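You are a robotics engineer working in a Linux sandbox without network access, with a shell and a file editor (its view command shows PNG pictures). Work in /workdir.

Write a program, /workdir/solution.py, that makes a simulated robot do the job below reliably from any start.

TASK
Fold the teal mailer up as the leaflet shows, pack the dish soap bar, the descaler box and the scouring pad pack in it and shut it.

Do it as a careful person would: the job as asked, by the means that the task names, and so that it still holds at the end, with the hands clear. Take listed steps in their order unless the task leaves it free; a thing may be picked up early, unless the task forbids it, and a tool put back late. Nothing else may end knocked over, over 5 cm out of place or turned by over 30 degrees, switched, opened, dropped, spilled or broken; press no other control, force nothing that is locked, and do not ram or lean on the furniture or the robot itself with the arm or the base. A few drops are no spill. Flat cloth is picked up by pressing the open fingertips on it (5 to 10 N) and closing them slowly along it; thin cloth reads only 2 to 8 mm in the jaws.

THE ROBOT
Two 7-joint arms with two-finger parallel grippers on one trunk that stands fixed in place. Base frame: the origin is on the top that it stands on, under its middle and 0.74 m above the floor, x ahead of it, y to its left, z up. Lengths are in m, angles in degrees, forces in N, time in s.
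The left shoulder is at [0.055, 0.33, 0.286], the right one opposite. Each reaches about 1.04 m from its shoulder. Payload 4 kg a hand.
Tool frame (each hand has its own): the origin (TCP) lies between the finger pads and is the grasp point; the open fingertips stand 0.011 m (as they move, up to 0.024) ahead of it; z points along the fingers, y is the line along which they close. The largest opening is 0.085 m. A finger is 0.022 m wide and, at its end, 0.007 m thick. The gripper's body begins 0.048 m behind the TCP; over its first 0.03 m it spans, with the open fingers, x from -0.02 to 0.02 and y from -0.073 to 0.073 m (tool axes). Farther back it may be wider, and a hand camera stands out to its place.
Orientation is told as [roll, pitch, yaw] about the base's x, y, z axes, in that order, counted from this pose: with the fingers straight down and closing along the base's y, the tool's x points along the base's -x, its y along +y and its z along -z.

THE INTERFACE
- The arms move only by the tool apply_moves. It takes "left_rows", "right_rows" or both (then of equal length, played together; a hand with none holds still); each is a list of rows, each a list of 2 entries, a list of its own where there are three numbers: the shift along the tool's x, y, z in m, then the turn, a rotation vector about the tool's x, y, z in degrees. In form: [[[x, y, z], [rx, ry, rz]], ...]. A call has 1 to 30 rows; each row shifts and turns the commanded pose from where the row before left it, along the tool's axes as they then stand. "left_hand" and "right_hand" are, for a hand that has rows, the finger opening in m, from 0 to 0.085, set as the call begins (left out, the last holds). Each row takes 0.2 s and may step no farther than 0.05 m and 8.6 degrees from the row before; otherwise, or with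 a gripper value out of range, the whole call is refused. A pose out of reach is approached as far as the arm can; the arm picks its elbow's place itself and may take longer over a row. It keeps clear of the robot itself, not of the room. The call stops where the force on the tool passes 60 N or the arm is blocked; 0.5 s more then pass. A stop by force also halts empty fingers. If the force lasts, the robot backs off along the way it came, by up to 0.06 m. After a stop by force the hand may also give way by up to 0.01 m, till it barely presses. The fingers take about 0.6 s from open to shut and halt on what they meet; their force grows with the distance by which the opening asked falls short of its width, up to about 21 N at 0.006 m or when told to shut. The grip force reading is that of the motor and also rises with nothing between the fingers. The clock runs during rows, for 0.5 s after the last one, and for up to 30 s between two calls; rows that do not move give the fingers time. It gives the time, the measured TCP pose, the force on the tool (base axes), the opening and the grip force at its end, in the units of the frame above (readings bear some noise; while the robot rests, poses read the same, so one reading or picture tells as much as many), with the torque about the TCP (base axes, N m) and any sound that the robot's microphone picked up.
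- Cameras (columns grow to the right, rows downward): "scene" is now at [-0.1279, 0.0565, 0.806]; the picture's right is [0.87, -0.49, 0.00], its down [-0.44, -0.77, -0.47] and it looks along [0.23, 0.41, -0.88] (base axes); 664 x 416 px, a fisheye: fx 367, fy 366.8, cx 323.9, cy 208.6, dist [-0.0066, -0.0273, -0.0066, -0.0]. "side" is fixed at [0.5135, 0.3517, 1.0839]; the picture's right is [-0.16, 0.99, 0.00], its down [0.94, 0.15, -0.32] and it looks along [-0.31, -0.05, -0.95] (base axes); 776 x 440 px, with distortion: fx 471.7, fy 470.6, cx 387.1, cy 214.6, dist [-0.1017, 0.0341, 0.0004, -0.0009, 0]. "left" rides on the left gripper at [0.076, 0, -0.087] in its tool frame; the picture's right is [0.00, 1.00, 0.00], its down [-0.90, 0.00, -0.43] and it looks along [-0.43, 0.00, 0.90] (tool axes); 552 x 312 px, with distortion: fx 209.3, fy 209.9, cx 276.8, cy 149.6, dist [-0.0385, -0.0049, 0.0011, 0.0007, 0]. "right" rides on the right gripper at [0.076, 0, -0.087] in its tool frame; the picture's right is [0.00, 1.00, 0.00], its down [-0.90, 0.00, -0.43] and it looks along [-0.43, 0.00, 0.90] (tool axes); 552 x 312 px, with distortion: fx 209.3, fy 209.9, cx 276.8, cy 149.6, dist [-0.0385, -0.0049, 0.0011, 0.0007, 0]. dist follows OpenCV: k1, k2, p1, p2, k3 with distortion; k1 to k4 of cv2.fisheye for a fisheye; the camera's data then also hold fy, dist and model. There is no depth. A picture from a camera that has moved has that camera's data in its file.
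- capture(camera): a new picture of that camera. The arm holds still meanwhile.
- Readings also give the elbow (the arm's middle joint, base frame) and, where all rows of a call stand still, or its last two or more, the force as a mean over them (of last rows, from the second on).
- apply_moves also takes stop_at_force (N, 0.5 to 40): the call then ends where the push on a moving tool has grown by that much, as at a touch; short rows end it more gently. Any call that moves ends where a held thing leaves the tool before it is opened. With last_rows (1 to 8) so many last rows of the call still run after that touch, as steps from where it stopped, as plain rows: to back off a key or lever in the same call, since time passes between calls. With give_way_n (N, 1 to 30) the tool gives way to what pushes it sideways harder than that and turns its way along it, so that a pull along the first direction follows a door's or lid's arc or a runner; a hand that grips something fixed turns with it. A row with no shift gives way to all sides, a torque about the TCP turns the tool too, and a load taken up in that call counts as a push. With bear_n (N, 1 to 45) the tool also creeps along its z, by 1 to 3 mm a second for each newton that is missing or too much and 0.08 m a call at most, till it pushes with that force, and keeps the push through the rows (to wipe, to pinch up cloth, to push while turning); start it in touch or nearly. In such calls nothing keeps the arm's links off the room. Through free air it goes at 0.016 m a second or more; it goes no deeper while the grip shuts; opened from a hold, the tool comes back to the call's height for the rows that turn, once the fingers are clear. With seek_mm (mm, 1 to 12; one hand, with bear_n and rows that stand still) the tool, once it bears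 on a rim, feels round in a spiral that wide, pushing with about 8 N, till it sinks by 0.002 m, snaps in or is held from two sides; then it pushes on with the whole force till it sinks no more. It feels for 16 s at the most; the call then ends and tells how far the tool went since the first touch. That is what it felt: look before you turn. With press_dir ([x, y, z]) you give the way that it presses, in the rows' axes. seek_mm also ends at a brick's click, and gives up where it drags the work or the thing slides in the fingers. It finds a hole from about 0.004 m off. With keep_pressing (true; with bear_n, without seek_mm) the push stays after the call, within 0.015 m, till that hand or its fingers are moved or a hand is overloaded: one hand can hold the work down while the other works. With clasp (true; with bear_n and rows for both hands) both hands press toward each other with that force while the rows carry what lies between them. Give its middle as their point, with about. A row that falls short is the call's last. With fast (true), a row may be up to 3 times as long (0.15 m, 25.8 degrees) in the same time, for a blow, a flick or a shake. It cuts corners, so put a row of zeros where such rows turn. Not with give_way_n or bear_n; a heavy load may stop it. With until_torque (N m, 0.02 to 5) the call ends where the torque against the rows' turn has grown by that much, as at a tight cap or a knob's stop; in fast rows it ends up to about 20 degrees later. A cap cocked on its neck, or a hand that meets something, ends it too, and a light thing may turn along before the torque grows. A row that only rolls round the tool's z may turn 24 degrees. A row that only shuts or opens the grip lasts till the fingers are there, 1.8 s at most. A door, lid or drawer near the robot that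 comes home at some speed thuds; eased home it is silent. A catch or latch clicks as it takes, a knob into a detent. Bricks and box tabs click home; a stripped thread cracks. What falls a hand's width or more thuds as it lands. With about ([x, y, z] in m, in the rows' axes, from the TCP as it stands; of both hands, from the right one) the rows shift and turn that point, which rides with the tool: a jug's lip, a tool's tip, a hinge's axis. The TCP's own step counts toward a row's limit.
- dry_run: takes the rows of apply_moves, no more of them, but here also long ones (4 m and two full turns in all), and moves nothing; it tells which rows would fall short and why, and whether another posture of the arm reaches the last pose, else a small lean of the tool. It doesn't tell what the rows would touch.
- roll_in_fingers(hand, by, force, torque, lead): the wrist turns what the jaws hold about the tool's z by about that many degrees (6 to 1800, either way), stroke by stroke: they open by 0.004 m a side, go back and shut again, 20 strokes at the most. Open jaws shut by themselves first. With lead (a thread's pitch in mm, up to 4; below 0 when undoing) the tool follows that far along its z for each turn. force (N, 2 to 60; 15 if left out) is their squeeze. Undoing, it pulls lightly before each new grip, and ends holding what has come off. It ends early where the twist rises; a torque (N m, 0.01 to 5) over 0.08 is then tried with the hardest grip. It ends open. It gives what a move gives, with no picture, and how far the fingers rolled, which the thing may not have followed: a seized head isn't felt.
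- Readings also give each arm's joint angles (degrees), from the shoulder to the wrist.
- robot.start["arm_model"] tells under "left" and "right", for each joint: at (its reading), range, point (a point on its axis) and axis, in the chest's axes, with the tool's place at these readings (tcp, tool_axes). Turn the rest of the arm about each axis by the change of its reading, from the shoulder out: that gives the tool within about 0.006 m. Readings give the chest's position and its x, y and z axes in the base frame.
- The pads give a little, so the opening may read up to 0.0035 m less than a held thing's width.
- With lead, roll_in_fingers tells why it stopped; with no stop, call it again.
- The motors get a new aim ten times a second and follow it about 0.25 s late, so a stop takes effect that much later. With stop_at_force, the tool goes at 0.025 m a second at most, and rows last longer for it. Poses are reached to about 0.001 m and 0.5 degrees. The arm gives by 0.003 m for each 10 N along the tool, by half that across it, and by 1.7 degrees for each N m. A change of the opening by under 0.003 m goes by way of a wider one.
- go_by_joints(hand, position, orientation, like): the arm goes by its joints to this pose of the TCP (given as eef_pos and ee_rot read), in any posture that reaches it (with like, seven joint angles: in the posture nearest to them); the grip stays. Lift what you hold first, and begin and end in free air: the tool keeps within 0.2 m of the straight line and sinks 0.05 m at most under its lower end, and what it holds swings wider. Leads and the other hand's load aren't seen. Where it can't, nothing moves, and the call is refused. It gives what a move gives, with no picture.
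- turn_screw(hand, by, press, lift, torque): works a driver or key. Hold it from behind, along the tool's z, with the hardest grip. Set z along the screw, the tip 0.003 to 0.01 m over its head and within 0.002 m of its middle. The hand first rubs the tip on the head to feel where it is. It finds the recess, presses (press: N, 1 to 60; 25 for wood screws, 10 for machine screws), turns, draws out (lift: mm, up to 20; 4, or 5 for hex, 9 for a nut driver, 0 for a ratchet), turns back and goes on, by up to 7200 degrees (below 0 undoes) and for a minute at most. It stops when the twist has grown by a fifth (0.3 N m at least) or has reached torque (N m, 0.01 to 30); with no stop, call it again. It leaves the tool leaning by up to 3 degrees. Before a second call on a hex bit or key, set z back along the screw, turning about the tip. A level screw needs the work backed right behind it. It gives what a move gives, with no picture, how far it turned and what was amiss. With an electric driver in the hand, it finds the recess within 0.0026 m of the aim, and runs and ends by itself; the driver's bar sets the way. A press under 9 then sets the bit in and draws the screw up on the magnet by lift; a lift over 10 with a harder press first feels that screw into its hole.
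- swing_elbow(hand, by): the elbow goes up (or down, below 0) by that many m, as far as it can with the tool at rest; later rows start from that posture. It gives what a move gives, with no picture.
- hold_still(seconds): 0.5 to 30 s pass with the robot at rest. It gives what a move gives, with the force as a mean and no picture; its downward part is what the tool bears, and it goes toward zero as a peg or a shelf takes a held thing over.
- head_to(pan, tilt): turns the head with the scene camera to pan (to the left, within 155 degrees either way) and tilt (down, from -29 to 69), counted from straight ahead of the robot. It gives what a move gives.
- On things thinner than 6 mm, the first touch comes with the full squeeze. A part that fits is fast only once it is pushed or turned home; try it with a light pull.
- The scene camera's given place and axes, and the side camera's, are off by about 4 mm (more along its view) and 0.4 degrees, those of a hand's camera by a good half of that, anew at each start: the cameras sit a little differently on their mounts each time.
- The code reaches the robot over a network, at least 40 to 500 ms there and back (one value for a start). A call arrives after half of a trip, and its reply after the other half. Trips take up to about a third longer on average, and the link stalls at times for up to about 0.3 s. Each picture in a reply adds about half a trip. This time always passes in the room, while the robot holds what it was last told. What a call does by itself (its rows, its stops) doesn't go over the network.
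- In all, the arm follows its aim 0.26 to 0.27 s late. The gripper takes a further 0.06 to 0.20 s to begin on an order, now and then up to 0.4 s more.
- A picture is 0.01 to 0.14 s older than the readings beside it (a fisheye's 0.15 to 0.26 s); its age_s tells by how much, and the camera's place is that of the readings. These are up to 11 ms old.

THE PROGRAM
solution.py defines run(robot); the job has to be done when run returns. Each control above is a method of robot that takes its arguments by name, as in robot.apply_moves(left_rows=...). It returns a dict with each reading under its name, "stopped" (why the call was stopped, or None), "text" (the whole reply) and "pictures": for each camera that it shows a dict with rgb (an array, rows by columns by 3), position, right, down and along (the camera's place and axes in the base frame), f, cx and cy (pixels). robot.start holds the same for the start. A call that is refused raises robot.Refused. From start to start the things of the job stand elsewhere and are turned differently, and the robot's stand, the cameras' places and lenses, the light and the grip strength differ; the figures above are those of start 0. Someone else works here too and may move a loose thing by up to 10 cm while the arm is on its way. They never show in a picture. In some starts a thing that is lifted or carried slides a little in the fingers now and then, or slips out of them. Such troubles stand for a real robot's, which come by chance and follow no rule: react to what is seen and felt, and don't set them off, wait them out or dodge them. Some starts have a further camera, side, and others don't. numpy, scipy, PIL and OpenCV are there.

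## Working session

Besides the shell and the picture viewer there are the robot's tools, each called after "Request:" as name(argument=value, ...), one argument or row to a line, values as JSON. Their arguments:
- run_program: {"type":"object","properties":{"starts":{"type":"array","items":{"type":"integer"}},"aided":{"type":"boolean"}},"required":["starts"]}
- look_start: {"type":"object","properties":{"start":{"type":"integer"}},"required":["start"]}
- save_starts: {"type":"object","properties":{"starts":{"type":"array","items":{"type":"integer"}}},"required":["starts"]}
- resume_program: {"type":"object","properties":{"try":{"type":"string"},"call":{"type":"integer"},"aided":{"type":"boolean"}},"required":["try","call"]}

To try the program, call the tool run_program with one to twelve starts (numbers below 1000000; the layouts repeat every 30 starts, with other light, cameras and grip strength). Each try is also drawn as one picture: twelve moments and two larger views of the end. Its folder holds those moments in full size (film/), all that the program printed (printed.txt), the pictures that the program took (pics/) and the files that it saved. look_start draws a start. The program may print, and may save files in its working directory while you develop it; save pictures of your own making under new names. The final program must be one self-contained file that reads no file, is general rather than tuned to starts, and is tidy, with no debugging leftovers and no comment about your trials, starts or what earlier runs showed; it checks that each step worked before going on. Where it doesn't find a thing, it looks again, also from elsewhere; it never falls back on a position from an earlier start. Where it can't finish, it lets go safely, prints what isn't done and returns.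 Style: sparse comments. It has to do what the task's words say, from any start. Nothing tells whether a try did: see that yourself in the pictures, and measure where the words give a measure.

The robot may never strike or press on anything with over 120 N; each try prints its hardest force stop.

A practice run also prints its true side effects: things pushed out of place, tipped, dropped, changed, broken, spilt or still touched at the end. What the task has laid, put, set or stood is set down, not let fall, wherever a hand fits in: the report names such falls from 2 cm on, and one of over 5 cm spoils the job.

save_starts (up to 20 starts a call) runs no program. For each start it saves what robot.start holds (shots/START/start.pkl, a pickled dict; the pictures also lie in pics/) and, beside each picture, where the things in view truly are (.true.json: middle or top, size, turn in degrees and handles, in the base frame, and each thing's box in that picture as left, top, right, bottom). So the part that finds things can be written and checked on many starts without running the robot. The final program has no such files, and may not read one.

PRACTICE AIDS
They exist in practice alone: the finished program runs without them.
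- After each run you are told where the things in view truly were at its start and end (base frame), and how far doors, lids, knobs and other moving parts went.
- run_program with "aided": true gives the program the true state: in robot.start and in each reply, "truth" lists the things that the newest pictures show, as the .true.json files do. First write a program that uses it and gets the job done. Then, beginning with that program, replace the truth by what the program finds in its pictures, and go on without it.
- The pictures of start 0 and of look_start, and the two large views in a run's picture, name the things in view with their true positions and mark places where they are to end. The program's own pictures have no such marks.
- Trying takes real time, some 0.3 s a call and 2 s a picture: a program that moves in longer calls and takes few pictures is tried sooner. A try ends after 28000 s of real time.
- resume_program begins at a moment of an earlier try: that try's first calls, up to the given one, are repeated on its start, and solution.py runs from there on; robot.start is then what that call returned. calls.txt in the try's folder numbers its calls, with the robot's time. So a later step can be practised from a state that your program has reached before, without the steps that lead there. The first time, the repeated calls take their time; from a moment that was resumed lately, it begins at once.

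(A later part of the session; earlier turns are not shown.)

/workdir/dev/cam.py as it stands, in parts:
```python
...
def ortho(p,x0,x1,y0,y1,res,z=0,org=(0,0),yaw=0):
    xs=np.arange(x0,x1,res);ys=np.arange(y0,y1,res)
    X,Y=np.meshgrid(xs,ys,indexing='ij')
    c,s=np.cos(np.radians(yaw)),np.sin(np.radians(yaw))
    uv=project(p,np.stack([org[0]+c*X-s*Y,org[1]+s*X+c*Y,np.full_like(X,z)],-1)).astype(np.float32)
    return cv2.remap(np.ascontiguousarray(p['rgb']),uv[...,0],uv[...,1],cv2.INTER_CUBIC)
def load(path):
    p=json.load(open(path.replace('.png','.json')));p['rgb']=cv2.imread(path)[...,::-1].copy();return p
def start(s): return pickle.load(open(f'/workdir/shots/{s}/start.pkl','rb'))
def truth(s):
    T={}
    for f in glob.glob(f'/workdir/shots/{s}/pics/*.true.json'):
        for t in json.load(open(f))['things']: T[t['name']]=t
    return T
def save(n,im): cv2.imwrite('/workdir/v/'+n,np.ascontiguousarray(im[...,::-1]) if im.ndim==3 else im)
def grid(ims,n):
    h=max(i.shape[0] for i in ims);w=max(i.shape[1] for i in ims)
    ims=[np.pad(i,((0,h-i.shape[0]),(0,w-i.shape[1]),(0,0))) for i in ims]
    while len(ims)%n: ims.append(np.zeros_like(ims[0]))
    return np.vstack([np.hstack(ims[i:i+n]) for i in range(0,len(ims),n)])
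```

```bash
cd /workdir; cat > dev/lib0.py <<'E'
import numpy as np, cv2, time, pickle
from scipy.spatial.transform import Rotation as Rot
R0=np.diag([-1.,1.,-1.])
def rpy(e): return Rot.from_euler('xyz',e,degrees=True).as_matrix()@R0
def torpy(R): return Rot.from_matrix(R@R0).as_euler('xyz',degrees=True)
def rot(v): return Rot.from_rotvec(v,degrees=True).as_matrix()
def unit(v): v=np.asarray(v,float); return v/np.linalg.norm(v)
def frame(z,x):
    z=unit(z);x=np.asarray(x,float);x=unit(x-z*(x@z));return np.stack([x,np.cross(z,x),z],1)
def campose(at,look,up):
    "tool pose that puts the camera at `at` looking to `look`"
    a=unit(np.array(look)-np.array(at,float));C=frame(a,up)
    R=C@frame([-0.43,0,0.9],[0.9,0,0.43]).T
    return np.array(at)-R@[0.076,0,-0.087],R
class Bot:
    def __init__(s,robot):
        s.r=robot;s.last=robot.start;s.cmd={}
        for h in('left','right'): s.sync(h)
    def pose(s,h): return np.array(s.last[h+'_eef_pos']),rpy(s.last[h+'_ee_rot'])
    def sync(s,h): s.cmd[h]=s.pose(h)
    def go(s,h,p,R=None,step=0.04,ang=8,grip=None,**kw):
        p0,Ra=s.cmd[h];R=Ra if R is None else R;p=np.array(p,float)
        rv=Rot.from_matrix(Ra.T@R).as_rotvec(degrees=True)
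        n=max(1,int(np.ceil(max(np.linalg.norm(p-p0)/step,np.linalg.norm(rv)/ang))))
        rows=[[list((Ra@rot(rv*i/n)).T@(p-p0)/n),list(rv/n)] for i in range(n)]
        for i in range(0,n,30):
            a={h+'_rows':rows[i:i+30]}
            if grip is not None:a[h+'_hand']=grip
            s.last=s.r.apply_moves(**a,**kw)
            if s.last['stopped']: break
        s.cmd[h]=(p,R)
        e=np.linalg.norm(s.pose(h)[0]-p)
        if s.last['stopped'] or e>0.005:
            print('go',h,p,'->',s.last['text']);s.sync(h)
        return s.last
    def joints(s,h,p,R,like=None):
        try:
            kw={} if like is None else {'like':list(like)}
            s.last=s.r.go_by_joints(hand=h,position=list(map(float,p)),orientation=list(map(float,torpy(R))),**kw);s.sync(h);return True
        except s.r.Refused as e:
            print('refused',h,p,e);return False
    def cap(s,c):
        s.lastcap=s.r.capture(camera=c);return s.lastcap['pictures'][c]
E
cat > dev/e1.py <<'E'
def run(robot):
    import os,sys; print(os.getcwd(), os.listdir('.'), sys.version, [a for a in dir(robot) if a[0]!='_'])
    b=Bot(robot)
    t=time.time()
    r=b.go('right',[0.42,-0.4,0.2]);print(r['text'],r.keys(),r['pictures'].keys(),time.time()-t)
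    b.cap('right');print(b.lastcap['text'],time.time()-t)
    for x,y in [(0.38,-0.4),(0.40,-0.58),(0.33,-0.22),(0.28,-0.45)]:
        b.go('right',[x,y,0.06],rpy([0,20,12]));b.cap('right')
    b.go('right',[0.45,-0.55,0.3],rpy([0,0,0]))
    for y in (-0.15,-0.22):
        p,R=campose([-0.02,y,0.3],[-0.17,y-0.05,0.1],[0,0,1])
        print(p,torpy(R))
        if b.joints('left',p,R): print(b.last['text']); b.cap('left')
    for pan,tilt in [(-90,69),(-140,69),(-50,60)]:
        print(robot.head_to(pan=pan,tilt=tilt)['text']);b.cap('scene')
E
cat dev/lib0.py dev/e1.py > solution.py
python3 - <<'E'
import sys; sys.path.insert(0,'dev')
from cam import *
im=start(13)['pictures']['side']['rgb']
save('a.png',cv2.resize(im,None,fx=2,fy=2,interpolation=cv2.INTER_CUBIC))
E
```

```text
(no output)
```

View /workdir/v/a.png

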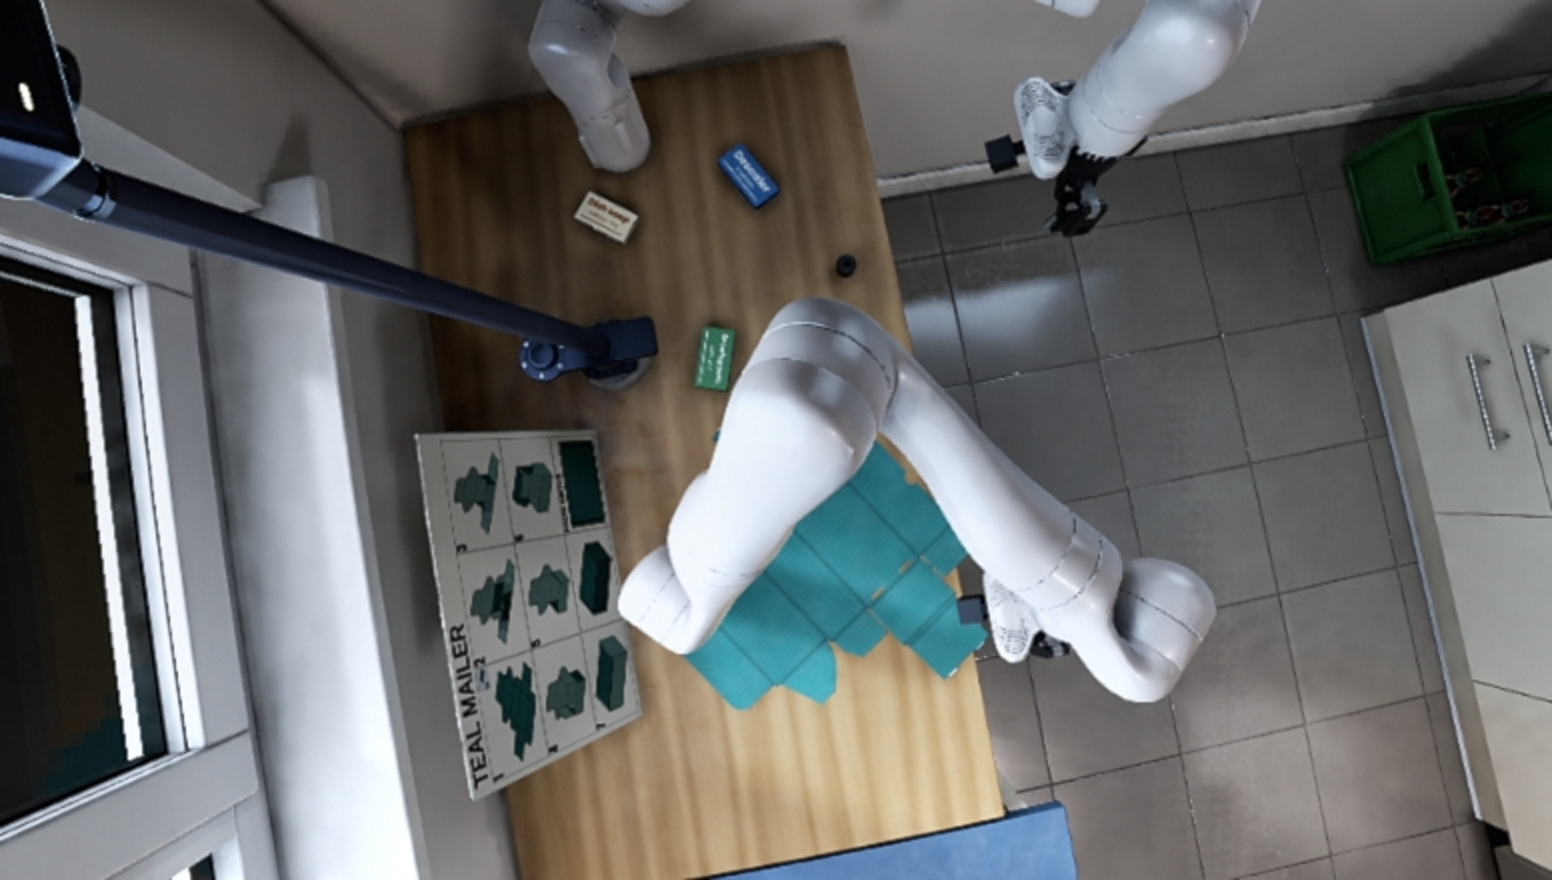

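Request:
run_program(
  starts=[3],
  aided=true,
)

```text
start 3: the program ran to its end; ended at 27 s after 21 calls; force stops 0; side effects: none; picture: runs/004_start3/film.png
truly, at the start (base frame, m): teal mailer middle [0.344, -0.399, 0.002], turned 102.0 degrees; dish soap bar middle [0.196, 0.122, 0.009], turned 137.0 degrees; teal mailer inside top [0.34, -0.399, 0.003], turned 102.0 degrees; descaler box middle [0.27, 0.299, 0.008], turned 84.0 degrees; scouring pad pack middle [0.06, -0.121, 0.008], turned 62.0 degrees; teal mailer left front ear middle [0.453, -0.491, 0.002], turned to -0.0 degrees (shut 90.0, open 0.0); teal mailer left wall top middle [0.38, -0.565, 0.002], turned to 0.0 degrees (shut 90.0, open 0.0); teal mailer left outer wall middle [0.371, -0.526, 0.002], turned to -0.0 degrees (shut 90.0, open 0.0); teal mailer left inner wall middle [0.388, -0.603, 0.002], turned to 0.0 degrees (shut 90.0, open 0.0); union nut middle [0.41, 0.07, 0.013], turned 92.0 degrees; teal mailer front wall middle [0.431, -0.38, 0.002], turned to -0.0 degrees (shut 90.0, open 0.0); teal mailer left back ear middle [0.282, -0.528, 0.002], turned to 0.0 degrees (shut 90.0, open 0.0); teal mailer back wall middle [0.257, -0.417, 0.002], turned to -0.0 degrees (shut 90.0, open 0.0); teal mailer right front ear middle [0.406, -0.27, 0.002], turned to -0.0 degrees (shut 90.0, open 0.0); teal mailer left lid wing middle [0.195, -0.542, 0.002], turned to 0.0 degrees (shut 90.0, open 0.0); teal mailer right outer wall middle [0.317, -0.271, 0.002], turned to -0.0 degrees (shut 90.0, open 0.0)
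truly, at the end (base frame, m): teal mailer middle [0.344, -0.399, 0.002], turned 102.0 degrees; dish soap bar middle [0.196, 0.122, 0.009], turned 137.0 degrees; teal mailer inside top [0.34, -0.399, 0.003], turned 102.0 degrees; descaler box middle [0.27, 0.299, 0.008], turned 84.0 degrees; scouring pad pack middle [0.06, -0.121, 0.008], turned 62.0 degrees; mailer leaflet middle [-0.102, -0.316, 0.133], turned 91.0 degrees; teal mailer right lid wing middle [0.15, -0.329, 0.002], turned to 0.0 degrees (shut 90.0, open 0.0); teal mailer left front ear middle [0.453, -0.491, 0.002], turned to -0.0 degrees (shut 90.0, open 0.0); teal mailer left wall top middle [0.38, -0.565, 0.002], turned to 0.0 degrees (shut 90.0, open 0.0); teal mailer left outer wall middle [0.371, -0.526, 0.002], turned to -0.0 degrees (shut 90.0, open 0.0); teal mailer left inner wall middle [0.388, -0.603, 0.002], turned to 0.0 degrees (shut 90.0, open 0.0); teal mailer tuck flap middle [0.09, -0.453, 0.002], turned to -0.0 degrees (shut 90.0, open 0.0); teal mailer left back ear middle [0.282, -0.528, 0.002], turned to 0.0 degrees (shut 90.0, open 0.0); teal mailer front wall middle [0.431, -0.38, 0.002], turned to -0.0 degrees (shut 90.0, open 0.0); teal mailer right back ear middle [0.235, -0.306, 0.002], turned to 0.0 degrees (shut 90.0, open 0.0); teal mailer lid middle [0.172, -0.435, 0.002], turned to -0.0 degrees (shut 90.0, open 0.0)
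truly, parts that move: teal mailer left front ear turns from 90 (shut) to 0 (open) degrees: -0 at the start, -0 to -0 on the way, -0 at the end; teal mailer left wall top turns from 90 (shut) to 0 (open) degrees: 0 at the start, 0 to 0 on the way, 0 at the end; teal mailer left outer wall turns from 90 (shut) to 0 (open) degrees: -0 at the start, -0 to -0 on the way, -0 at the end; teal mailer left inner wall turns from 90 (shut) to 0 (open) degrees: 0 at the start, 0 to 0 on the way, 0 at the end; teal mailer front wall turns from 90 (shut) to 0 (open) degrees: -0 at the start, -0 to -0 on the way, -0 at the end; teal mailer left back ear turns from 90 (shut) to 0 (open) degrees: 0 at the start, 0 to 0 on the way, 0 at the end; teal mailer back wall turns from 90 (shut) to 0 (open) degrees: -0 at the start, -0 to -0 on the way, -0 at the end; teal mailer right front ear turns from 90 (shut) to 0 (open) degrees: -0 at the start, -0 to -0 on the way, -0 at the end
ght_torque: [0.0, 0.01, 0.0]
right_gripper_width: 0.0851
right_grip_force: 0.0
right_joint angles: [1.2, 23.3, 46.1, 84.7, -16.9, 79.4, -134.1]
right_elbow: [0.2292, -0.3339, 0.6705]
chest position: [0.0, 0.0001, 0.2858]
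chest axes: [[1.0, 0.0, 0.0], [0.0, 1.0, 0.0], [0.0, 0.0, 1.0]]
head pan, tilt: [-11.9, 68.8]
time_s: 22.2
left_eef_pos: [-0.0624, -0.2342, 0.1933]
left_ee_rot: [-0.1, 63.9, 18.2]
left_wrist_force: [0.5, -0.2, -0.5]
left_torque: [0.01, 0.01, 0.01]
left_gripper_width: 0.085
left_grip_force: 0.0
left_joint angles: [41.0, 64.2, -60.4, 94.4, -21.3, 35.7, 103.3]
left_elbow: [0.351, 0.0889, 0.4745]
right_eef_pos: [0.4501, -0.5493, 0.3003]
right_ee_rot: [0.1, 0.1, 0.2]
right_wrist_force: [0.5, 0.0, -0.7]
right_torque: [0.03, 0.05, 0.01]
right_gripper_width: 0.0851
right_grip_force: 0.1
right_joint angles: [1.2, 23.3, 46.1, 84.6, -16.9, 79.4, -134.1]
right_elbow: [0.2293, -0.3366, 0.6714]
chest position: [0.0, 0.0001, 0.2858]
chest axes: [[1.0, 0.0, 0.0], [0.0, 1.0, 0.0], [0.0, 0.0, 1.0]]
head pan, tilt: [-90.0, 68.7]
time_s: 24.3
left_eef_pos: [-0.0624, -0.2342, 0.1933]
left_ee_rot: [-0.1, 63.9, 18.2]
left_wrist_force: [-0.4, 0.0, -0.2]
left_torque: [-0.02, 0.0, -0.02]
left_gripper_width: 0.085
left_grip_force: 0.1
left_joint angles: [41.0, 64.2, -60.4, 94.4, -21.3, 35.7, 103.3]
left_elbow: [0.351, 0.0889, 0.4745]
right_eef_pos: [0.4501, -0.5493, 0.3003]
right_ee_rot: [0.1, 0.1, 0.2]
right_wrist_force: [-0.6, 0.4, 0.0]
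right_torque: [0.02, -0.04, -0.01]
right_gripper_width: 0.0851
right_grip_force: 0.0
right_joint angles: [1.2, 23.3, 46.1, 84.6, -16.9, 79.4, -134.1]
right_elbow: [0.2293, -0.3366, 0.6714]
chest position: [0.0, 0.0001, 0.2858]
chest axes: [[1.0, 0.0, 0.0], [0.0, 1.0, 0.0], [0.0, 0.0, 1.0]]
head pan, tilt: [-140.0, 68.7]
time_s: 26.8
left_eef_pos: [-0.0624, -0.2342, 0.1933]
left_ee_rot: [-0.1, 63.9, 18.2]
left_wrist_force: [0.6, 0.5, 0.3]
left_torque: [-0.02, 0.0, 0.02]
left_gripper_width: 0.085
left_grip_force: 0.1
left_joint angles: [41.0, 64.2, -60.4, 94.4, -21.3, 35.7, 103.3]
left_elbow: [0.351, 0.0889, 0.4745]
right_eef_pos: [0.4501, -0.5492, 0.3003]
right_ee_rot: [0.1, 0.1, 0.2]
right_wrist_force: [0.3, 0.2, 0.3]
right_torque: [0.0, 0.02, -0.03]
right_gripper_width: 0.0851
right_grip_force: 0.2
right_joint angles: [1.2, 23.3, 46.1, 84.6, -16.9, 79.4, -134.1]
right_elbow: [0.2293, -0.3366, 0.6714]
chest position: [0.0, 0.0001, 0.2858]
chest axes: [[1.0, 0.0, 0.0], [0.0, 1.0, 0.0], [0.0, 0.0, 1.0]]
head pan, tilt: [-50.1, 60.0]
```

```bash
cd /workdir; ls runs/004_start3 runs/004_start3/*/; head -c 2500 runs/004_start3/printed.txt; cat runs/004_start3/calls.txt | cut -c1-200
python3 - <<'E'
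import sys; sys.path.insert(0,'dev')
from cam import *
fs=sorted(glob.glob('runs/004_start3/pics/*.png'))[4:]
print(fs)
save('a.png',grid([load(f)['rgb'] for f in fs],3))
E
```

```text
runs/004_start3:
calls.txt
film
film.png
pics
printed.txt
solution.py

runs/004_start3/film/:
00_0s.png
01_6s.png
02_6s.png
03_11s.png
04_18s.png
05_18s.png
06_22s.png
07_22s.png
08_24s.png
09_27s.png
10_27s.png
11_27s.png

runs/004_start3/pics/:
000_left.json
000_left.png
000_right.json
000_right.png
000_scene.json
000_scene.png
000_side.json
000_side.png
002_right.json
002_right.png
004_right.json
004_right.png
007_right.json
007_right.png
009_right.json
009_right.png
012_right.json
012_right.png
016_left.json
016_left.png
018_left.json
018_left.png
020_scene.json
020_scene.png
022_scene.json
022_scene.png
024_scene.json
024_scene.png
/workdir/runs/004_start3 ['.link', 'solution.py', 'printed.txt', 'pics'] 3.13.15 (main, Aug  5 2026, 12:25:43) [GCC 15.3.0] ['Refused', 'start']
time_s: 1.7
left_eef_pos: [0.5432, -0.0096, 0.302]
left_ee_rot: [0.0, 0.0, 0.0]
left_wrist_force: [-1.0, -0.4, -0.6]
left_torque: [-0.01, 0.0, -0.02]
left_gripper_width: 0.085
left_grip_force: 0.1
left_joint angles: [29.1, 42.1, -15.4, 46.9, 10.3, 92.0, 139.7]
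left_elbow: [0.3073, 0.2001, 0.5992]
right_eef_pos: [0.4191, -0.3996, 0.2]
right_ee_rot: [-0.1, 0.0, 0.0]
right_wrist_force: [0.6, 0.4, 0.0]
right_torque: [0.01, -0.02, -0.02]
right_gripper_width: 0.0851
right_grip_force: 0.1
right_joint angles: [17.0, 16.5, 35.4, 111.4, -11.4, 55.5, -156.2]
right_elbow: [0.182, -0.2979, 0.6887]
right joints allow a turn about the tool's z of: [80.0, -360.0]
chest position: [0.0, 0.0001, 0.2858]
chest axes: [[1.0, 0.0, 0.0], [0.0, 1.0, 0.0], [0.0, 0.0, 1.0]]
head pan, tilt: [-11.9, 68.8] dict_keys(['stopped', 'text', 'time_s', 'left_eef_pos', 'left_ee_rot', 'left_wrist_force', 'left_torque', 'left_gripper_width', 'left_grip_force', 'left_joint angles', 'left_elbow', 'right_eef_pos', 'right_ee_rot', 'right_wrist_force', 'right_torque', 'right_gripper_width', 'right_grip_force', 'right_joint angles', 'right_elbow', "right joints allow a turn about the tool's z of", 'chest position', 'chest axes', 'head pan, tilt', 'truth', 'pictures']) dict_keys([]) 0.976130485534668
taken 1.6137840747833252
[-0.06233999 -0.16411333  0.19344889] [1.59027734e-15 6.38662525e+01 1.84349488e+01]
time_s: 17.9
left_eef_pos: [-0.0624, -0.1646, 0.1933]
left_ee_rot: [0.0, 63.9, 18.3]
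left_wrist_force: [0.1, -1.5, 0.2]
left_torque: [-0.01, 0.01, -0.01]
left_gripper_width: 0.085
left_grip_force: 0.1
left_joint angles: [33.3, 62.4, -63.9, 108.1, -23.1, 29.2, 107.3]
left_elbow: [0.3753, 0.1331, 0.4853]
right_eef_pos: [0.4501, -0.5492, 0.3003]
right_ee_rot: [0.1, 0.1, 0.2]
right_wrist_force: [0.0, 0.1, 1.4]
right_torque: [0.03, 0.0, -0.01]
right_gripper_width: 0.0851
right_grip_force: 0.1
right_joint angles: [1.2, 23.3, 46.1, 84.6, -16.9, 79.4, -134.1]
right_elbow: [0.2295, -0.3371, 0.6694]
chest position: [0.0, 0.0001, 0.2858]
chest axes: [[1.0, 0.0, 0.0], [0.0, 1.0, 0.0], [0.0, 0.0, 1.0]]
head pan, tilt: [-11.9, 68.8]
[-0.06233999 -0.23411333  0.19344889] [1.59027734e-15 6.38662525e+01 1.84349488e+01]
time_s: 19.8
left_eef_pos: [-0.0628, -0.2342, 0.1936]
left_ee_rot: [0.0, 63.9, 18.2]
left_wrist_force: [-0.5, 0.2, -0.4]
left_torque: [-0.03, 0.0, 0.01]
lef1 1.7 s apply_moves
2 1.9 s capture
3 3.5 s apply_moves
4 3.8 s capture
5 5.7 s apply_moves
6 6.0 s capture
7 8.9 s apply_moves
8 9.2 s capture
9 11.2 s apply_moves
10 11.4 s capture
11 13.8 s apply_moves
12 17.9 s go_by_joints
13 18.1 s capture
14 19.8 s go_by_joints
15 20.0 s capture
16 22.2 s head_to
17 22.4 s capture
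18 24.3 s head_to
19 24.5 s capture
20 26.8 s head_to
21 27.0 s capture
['runs/004_start3/pics/002_right.png', 'runs/004_start3/pics/004_right.png', 'runs/004_start3/pics/007_right.png', 'runs/004_start3/pics/009_right.png', 'runs/004_start3/pics/012_right.png', 'runs/004_start3/pics/016_left.png', 'runs/004_start3/pics/018_left.png', 'runs/004_start3/pics/020_scene.png', 'runs/004_start3/pics/022_scene.png', 'runs/004_start3/pics/024_scene.png']
```

View /workdir/v/a.png

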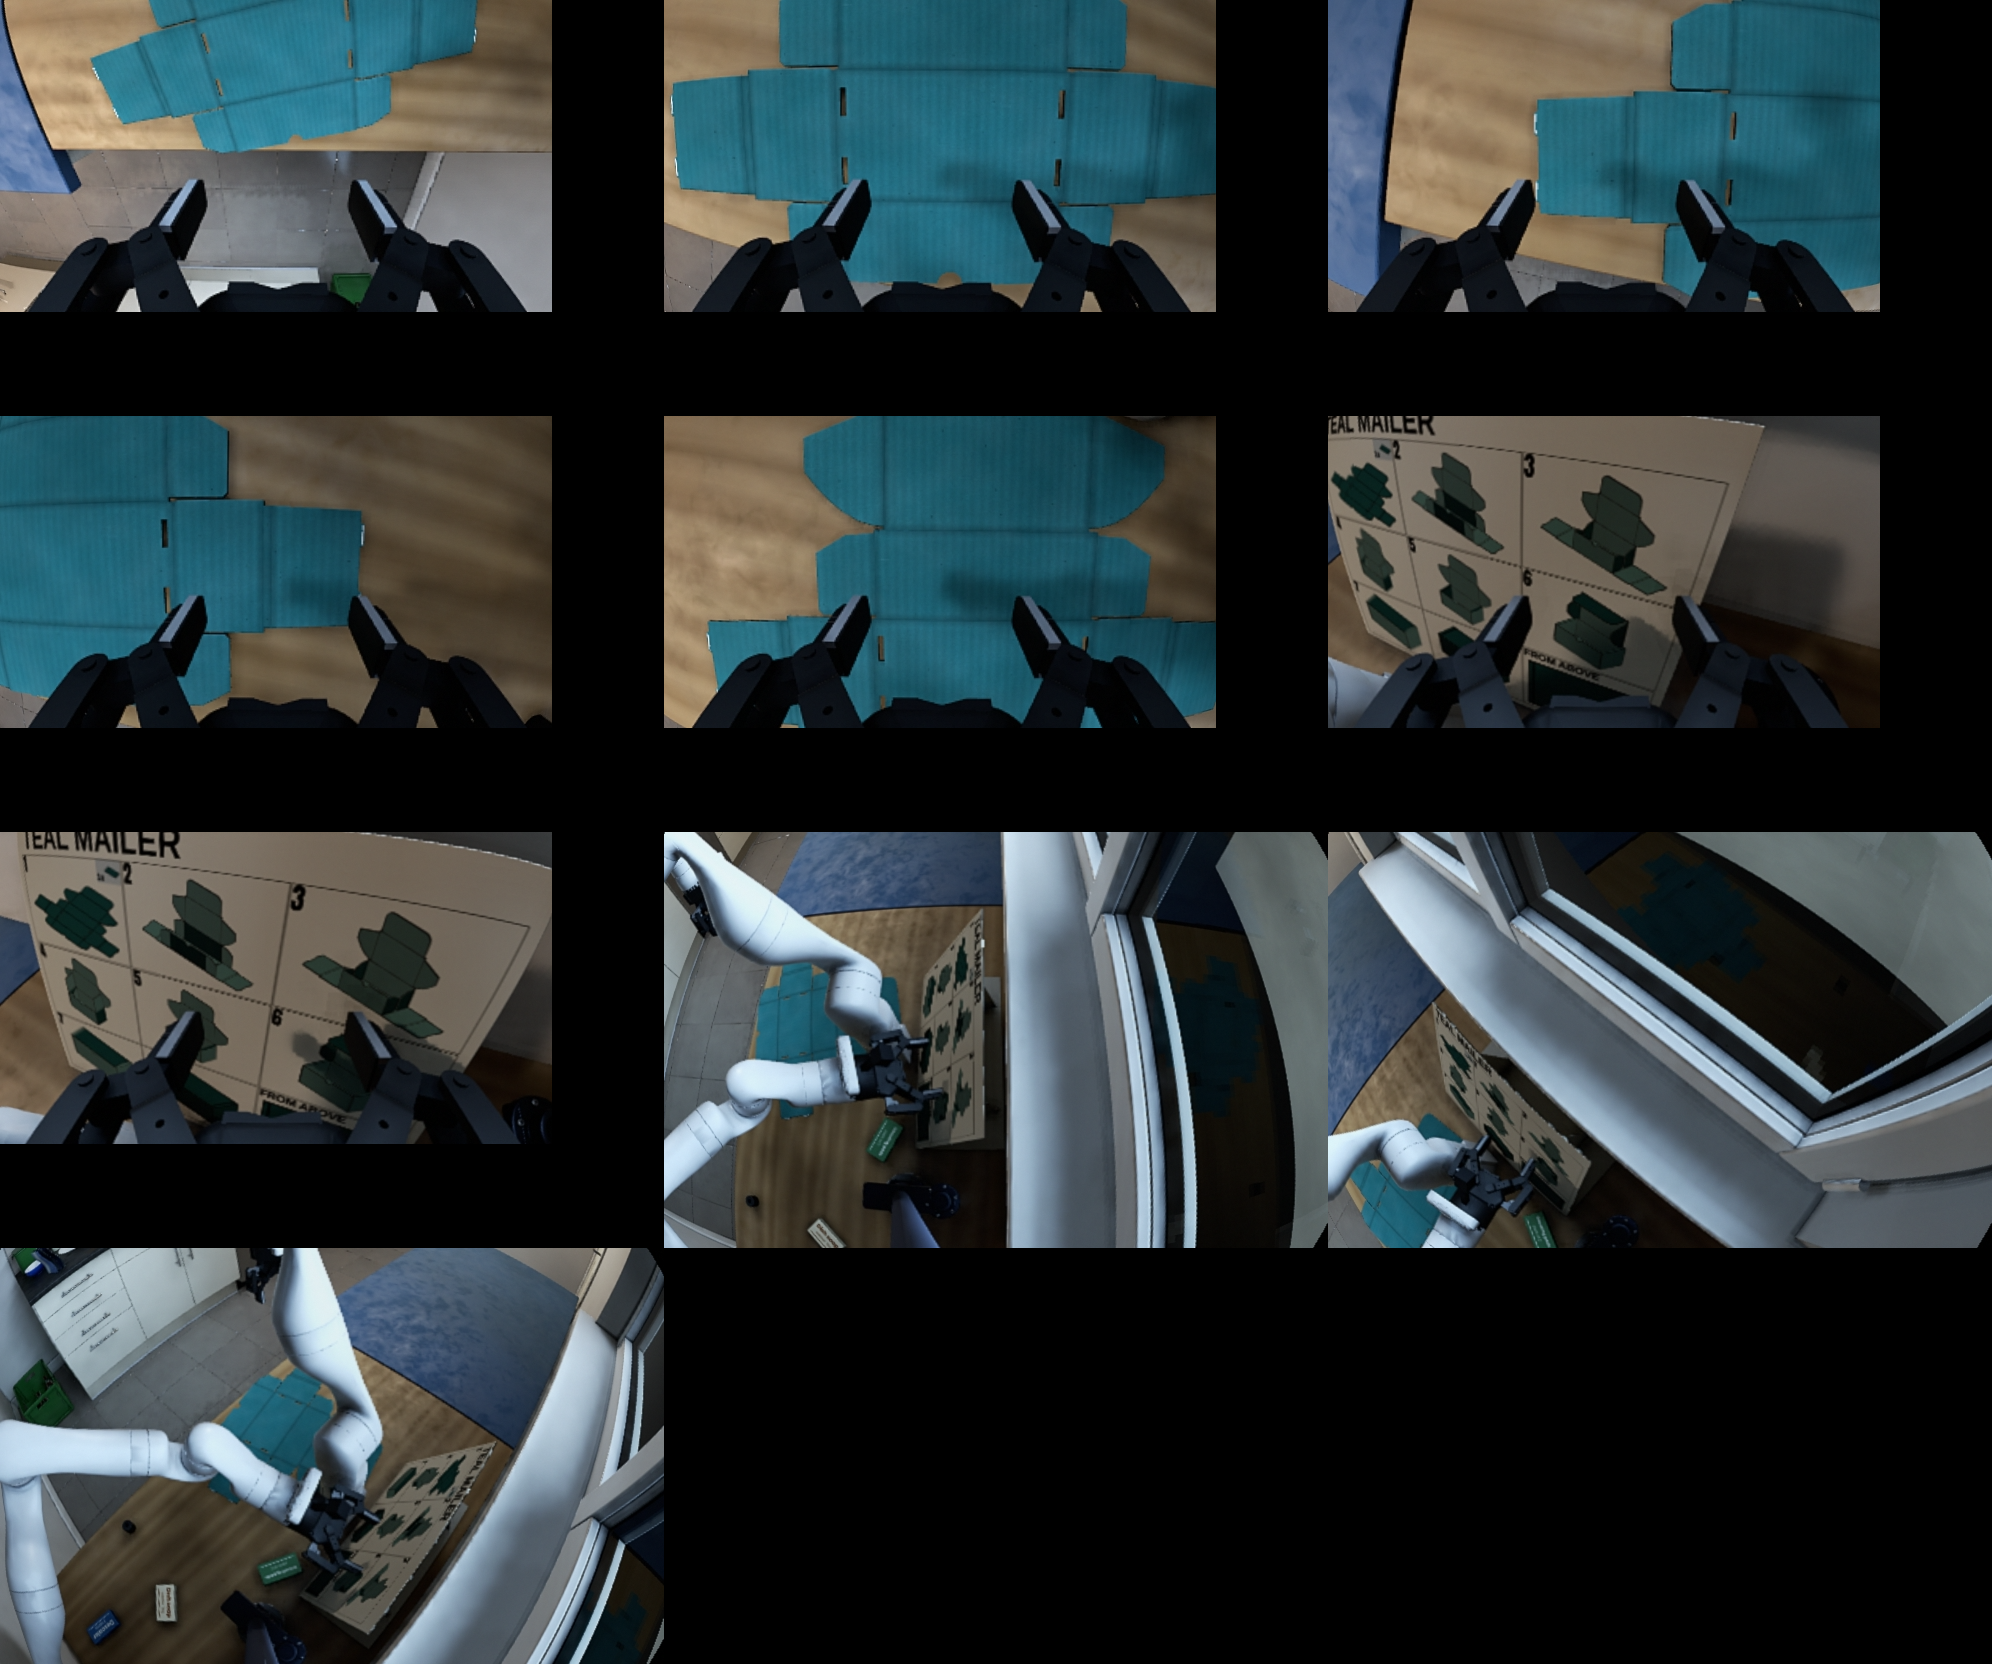

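View /workdir/runs/004_start3/film.png

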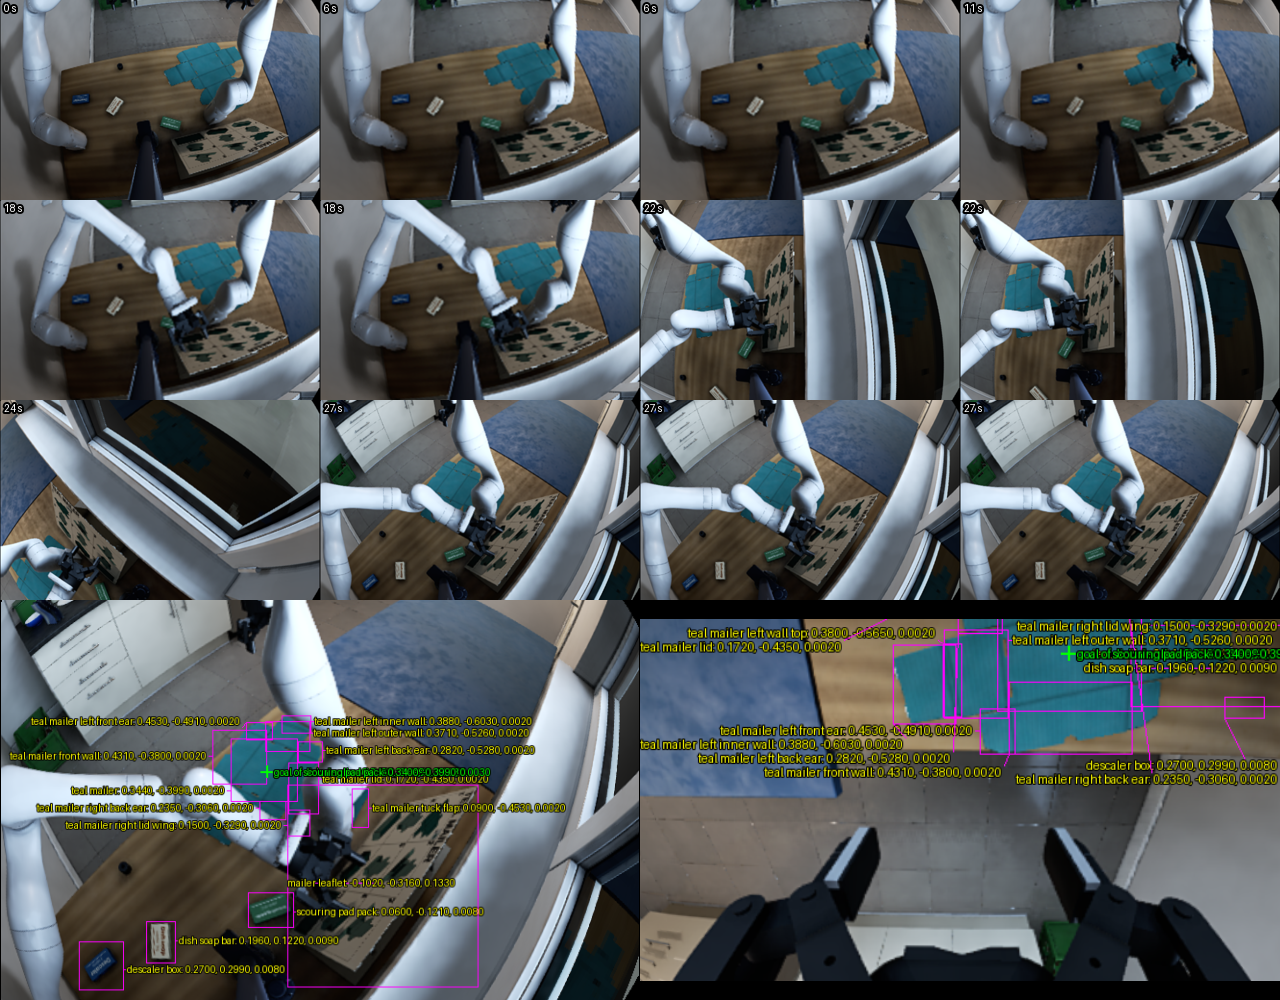

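```bash
cd /workdir; python3 - <<'E'
import sys; sys.path.insert(0,'dev')
from cam import *
from collections import defaultdict
A=defaultdict(list)
for s in range(40):
    T=truth(s);m=T['teal mailer'];c=np.array(m['centre'][:2])
    far=[(k,v) for k,v in T.items() if 'inner wall' in k or 'wall top' in k or 'outer wall' in k]
    d=sum((np.array(v['centre'][:2])-c)*(1 if 'right' in k else -1) for k,v in far);a=np.arctan2(d[1],d[0])
    R=np.array([[np.cos(a),np.sin(a)],[-np.sin(a),np.cos(a)]])
    for k,v in T.items():
        if 'pivot' in v: A[k].append(np.r_[R@(np.array(v['centre'][:2])-c),R@(np.array(v['pivot'][:2])-c),R@(np.array(v.get('handles',[v['pivot']])[0][:2])-c)])
    if 'mailer leaflet' in T and s<30: print(s,T['mailer leaflet']['centre'],T['mailer leaflet']['size'],T['mailer leaflet']['yaw'])
for k in sorted(A): print(k,len(A[k]),np.round(np.mean(A[k],0)*1000,1))
fs=sorted(glob.glob('runs/004_start3/pics/*.png'))[4:9]
res=0.0004
ims=[]
for f in fs:
    p=load(f);p['rgb'][175:]=0 if f!=fs[1] else p['rgb'][175:]
    ims.append(ortho(p,-0.30,0.14,-0.26,0.26,res,0.003,(0.344,-0.399),12))
im=ims[0].copy()
X,Y=np.meshgrid(np.arange(-0.30,0.14,res),np.arange(-0.26,0.26,res),indexing='ij')
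for i,m in [(1,X>-1),(4,X<-0.06),(2,(Y<-0.1)&(X>-0.06)),(3,(Y>0.1)&(X>-0.06))]:
    m=m&(ims[i].max(2)>50);im[m]=ims[i][m]
im=(255*(im/255.)**0.7).astype(np.uint8)
for x in range(-300,140,20):
    r=int((x/1000+0.3)/res);cv2.putText(im,str(-x),(0,r),0,0.4,(255,255,0))
    for y in range(-260,260,20):
        c=int((y/1000+0.26)/res);im[r:r+2,c:c+2]=(255,0,0)
        if x==120:cv2.putText(im,str(y),(c,r+40),0,0.4,(255,255,0))
save('a.png',im)
E
```

```text
teal mailer back wall 22 [-0.  89.2 -0.  52.4 -0.  52.4]
teal mailer front wall 40 [  0.1 -88.7   0.1 -52.6   0.1 -52.6]
teal mailer left back ear 16 [-113.3   87.7  -89.7   89.7 -130.6   83.7]
teal mailer left front ear 32 [-113.2  -87.4  -89.9  -89.7 -130.4  -83.8]
teal mailer left inner wall 20 [-2.090e+02 -1.000e-01 -1.731e+02  1.000e-01 -2.375e+02 -1.000e-01]
teal mailer left lid wing 5 [-109.   175.9  -81.9  174.8 -137.9  185.1]
teal mailer left outer wall 30 [-130.    -0.   -93.4   -0.   -93.4   -0. ]
teal mailer left wall top 25 [-169.8    0.  -166.3   -0.  -166.3   -0. ]
teal mailer lid 1 [1.000e-01 1.761e+02 1.000e-01 1.251e+02 1.000e-01 1.251e+02]
teal mailer right back ear 15 [113.3  87.5  90.   89.8 130.6  83.7]
teal mailer right front ear 40 [113.3 -87.6  89.9 -89.6 130.5 -83.8]
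teal mailer right inner wall 31 [ 2.091e+02 -0.000e+00  1.731e+02 -1.000e-01  2.375e+02 -1.000e-01]
teal mailer right lid wing 5 [109.  175.7  82.2 174.7 138.  184.6]
teal mailer right outer wall 36 [ 1.30e+02  0.00e+00  9.34e+01 -1.00e-01  9.34e+01 -1.00e-01]
teal mailer right wall top 33 [ 1.699e+02 -0.000e+00  1.663e+02  1.000e-01  1.663e+02  1.000e-01]
```

View /workdir/v/a.png

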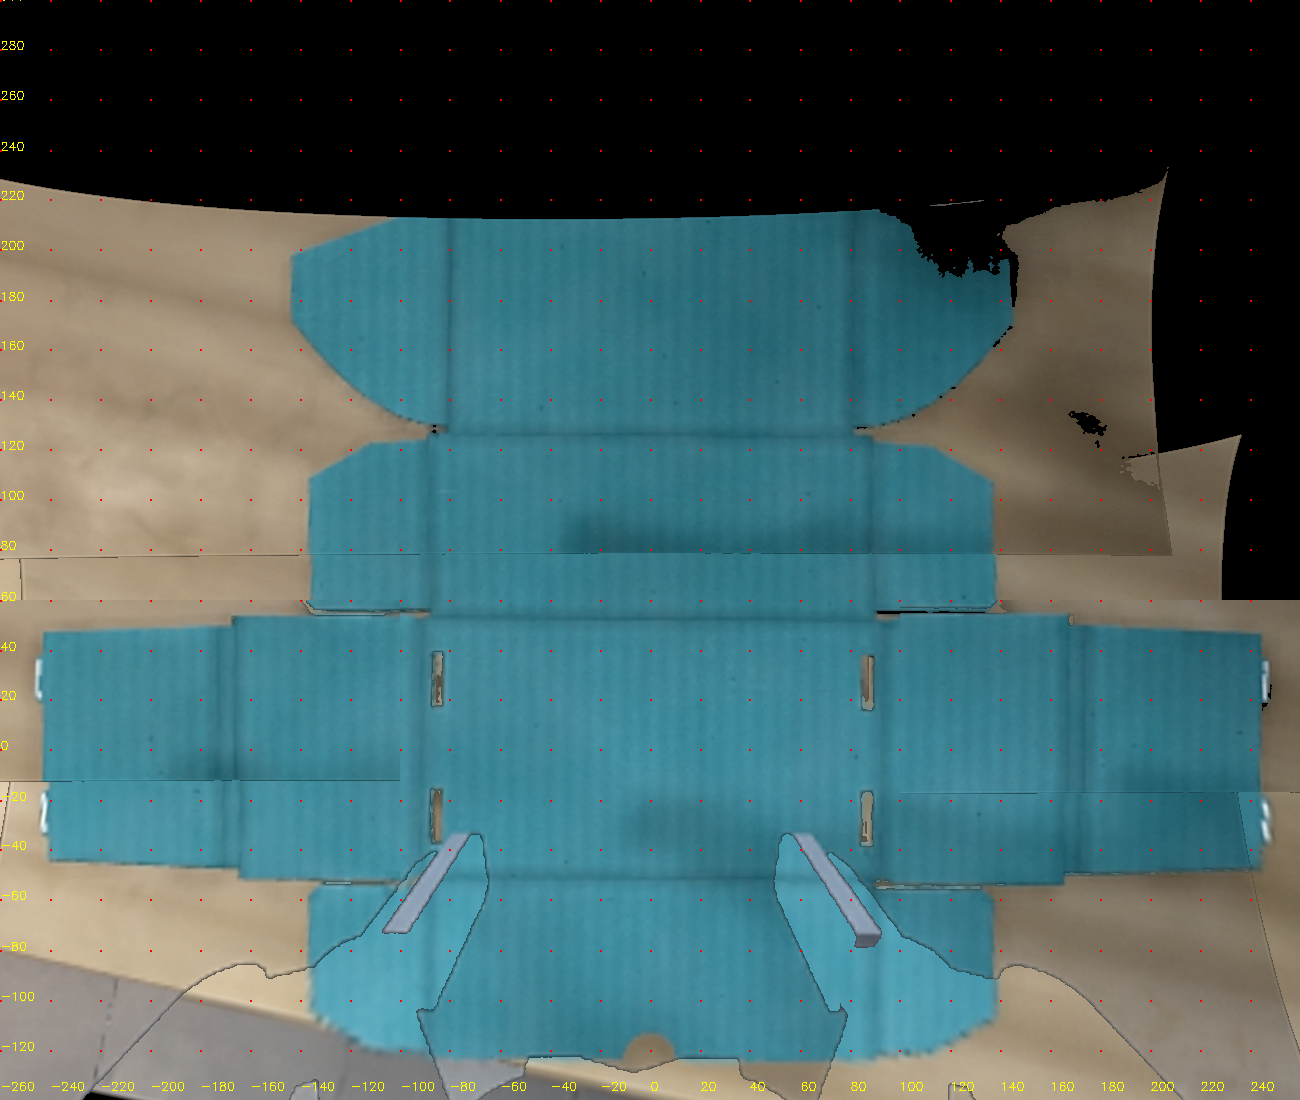

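```bash
cd /workdir
cat >> dev/lib0.py <<'E'
    def play(s,paths,grips={},**kw):
        "paths: hand -> list of (p,R), one per row"
        n=max(len(v) for v in paths.values());rows={}
        for h,v in paths.items():
            p0,Ra=s.cmd[h];rows[h]=[]
            for p,R in list(v)+[v[-1]]*(n-len(v)):
                rows[h].append([list(map(float,Ra.T@(p-p0))),list(map(float,Rot.from_matrix(Ra.T@R).as_rotvec(degrees=True)))]);p0,Ra=p,R
            s.cmd[h]=(p0,Ra)
        for i in range(0,n,30):
            a={h+'_rows':r[i:i+30] for h,r in rows.items()}
            if i==0:a.update({h+'_hand':g for h,g in grips.items()})
            s.last=s.r.apply_moves(**a,**kw)
            for l in s.last['text'].split('\n'):
                if not l.startswith(('left_','right_','time_s','chest','head','left joints','right joints')):print('   >>',l[:250])
            if s.last['stopped']:
                for h in paths:s.sync(h)
                break
    def show(s,tag,cam=None):
        L=s.last;t=L.get('truth')
        if cam: s.cap(cam);t=s.lastcap.get('truth')
        if isinstance(t,dict):t=t['things']
        o=''
        for x in t or []:
            if x['name']=='teal mailer':o=f"M{x['centre']} {x['yaw']} t{x['tilt']} "+o
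        o+=' '.join(sorted(''.join(w[0] for w in x['name'].split()[2:])+f"={x['now']:.0f}" for x in t or [] if 'now' in x and abs(x['now'])>0.6))
        print(tag,L['time_s'],'FL',L['left_wrist_force'],'FR',L['right_wrist_force'],'eL',np.round((s.pose('left')[0]-s.cmd['left'][0])*1e3,1),'eR',np.round((s.pose('right')[0]-s.cmd['right'][0])*1e3,1),o)
TIP=0.024
def tip(p,R): return np.asarray(p,float)-R[:,2]*TIP,R
def mailer(b):
    t=b.last['truth'];t=t['things'] if isinstance(t,dict) else t
    m=[x for x in t if x['name']=='teal mailer'][0]
    c=np.array(m['centre'][:2]+[0]);Q=rot([0,0,m['yaw']])
    return (lambda u,v,z:c+Q@np.array([u,v,z])/1000),Q
E
cat > dev/e2.py <<'E'
def run(robot):
    b=Bot(robot);W,Q=mailer(b)
    RR=rpy([0,0,3])
    b.go('right',*tip(W(-255,0,100),RR),grip=0)
    RL=rpy([-25,0,3])
    b.go('left',*tip(W(50,20,150),RL),grip=0)
    b.go('left',*tip(W(50,20,15),RL))
    b.show('above','side')
    for z in (9,7,5,4,3,2):
        b.play({'left':[tip(W(50,20,z),RL)]*3});b.show(f'Lz{z}')
    b.go('right',*tip(W(-255,0,10),RR))
    for z in (4,2,1,0,-1,0.5):
        b.play({'right':[tip(W(-255,0,z),RR)]*3});b.show(f'Rz{z}')
    b.go('right',*tip(W(-255,0,30),RR))
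    b.go('right',*tip(W(-50,-135,30),RR))
    b.go('right',*tip(W(-50,-135,0.5),RR),step=0.01)
    for v in (-128,-126,-125,-124,-123):
        b.play({'right':[tip(W(-50,v-11,0.5),RR)]*3});b.show(f'Rv{v}')
    for a0,a1 in((0,10),(10,30),(30,50)):
        b.play({'right':[tip(W(-50,-52.5-11-70.5*np.cos(a),0.5+70*np.sin(a)),RR) for a in np.radians(np.linspace(a0,a1,6))]});b.show(f'a{a1}');b.show('','right')
    b.cap('side');b.cap('left')
    for v in (-85,-70,-54):
        b.go('right',*tip(W(-50,v-11,50),RR),step=0.005);b.show(f'v{v}','right')
    b.go('right',*tip(W(-50,-140,50),RR),step=0.01);b.show(f'rel','right')
    b.last=robot.hold_still(seconds=10);b.show('wait','side')
E
sed -i 's/W(-50,-135,/W(-50,-145,/' dev/e2.py
cat dev/lib0.py dev/e2.py > solution.py
cat > dev/pics.py <<'E'
import sys,os; sys.path.insert(0,'/workdir/dev')
from cam import *
# usage: pics.py run cols scale [names or slice]
runs=sorted(glob.glob('/workdir/runs/*'),key=lambda d:int(os.path.basename(d).split('_')[0]))
r=sys.argv[1];d=runs[int(r)] if r.startswith('-') else [x for x in runs if int(os.path.basename(x).split('_')[0])==int(r)][0]
fs=[f for f in sorted(glob.glob(d+'/pics/*.png')) if not os.path.basename(f).startswith('000')]
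print(d,' '.join(f'{i}:'+os.path.basename(f)[:-4] for i,f in enumerate(fs)) if len(sys.argv)<5 else len(fs))
if len(sys.argv)>4:
    sel=[]
    for a in sys.argv[4:]:
        sel+= eval(f'fs[{a}]') if ':' in a else [f for f in fs if a in os.path.basename(f)] if a.isalpha() else [fs[int(a)]]
else: sel=fs
ims=[]
for f in sel:
    im=cv2.imread(f)[...,::-1];k=float(sys.argv[3])*552/im.shape[1]
    im=cv2.resize(im,None,fx=k,fy=k,interpolation=cv2.INTER_CUBIC if k>1 else cv2.INTER_AREA)
    im=(255*(im/255.)**0.7).astype(np.uint8)
    cv2.putText(im,f'{fs.index(f)}:'+os.path.basename(f)[:-4],(3,14),0,0.5,(255,255,0),1);ims.append(im)
save('a.png',grid(ims,int(sys.argv[2])))
E
```

```text
(no output)
```

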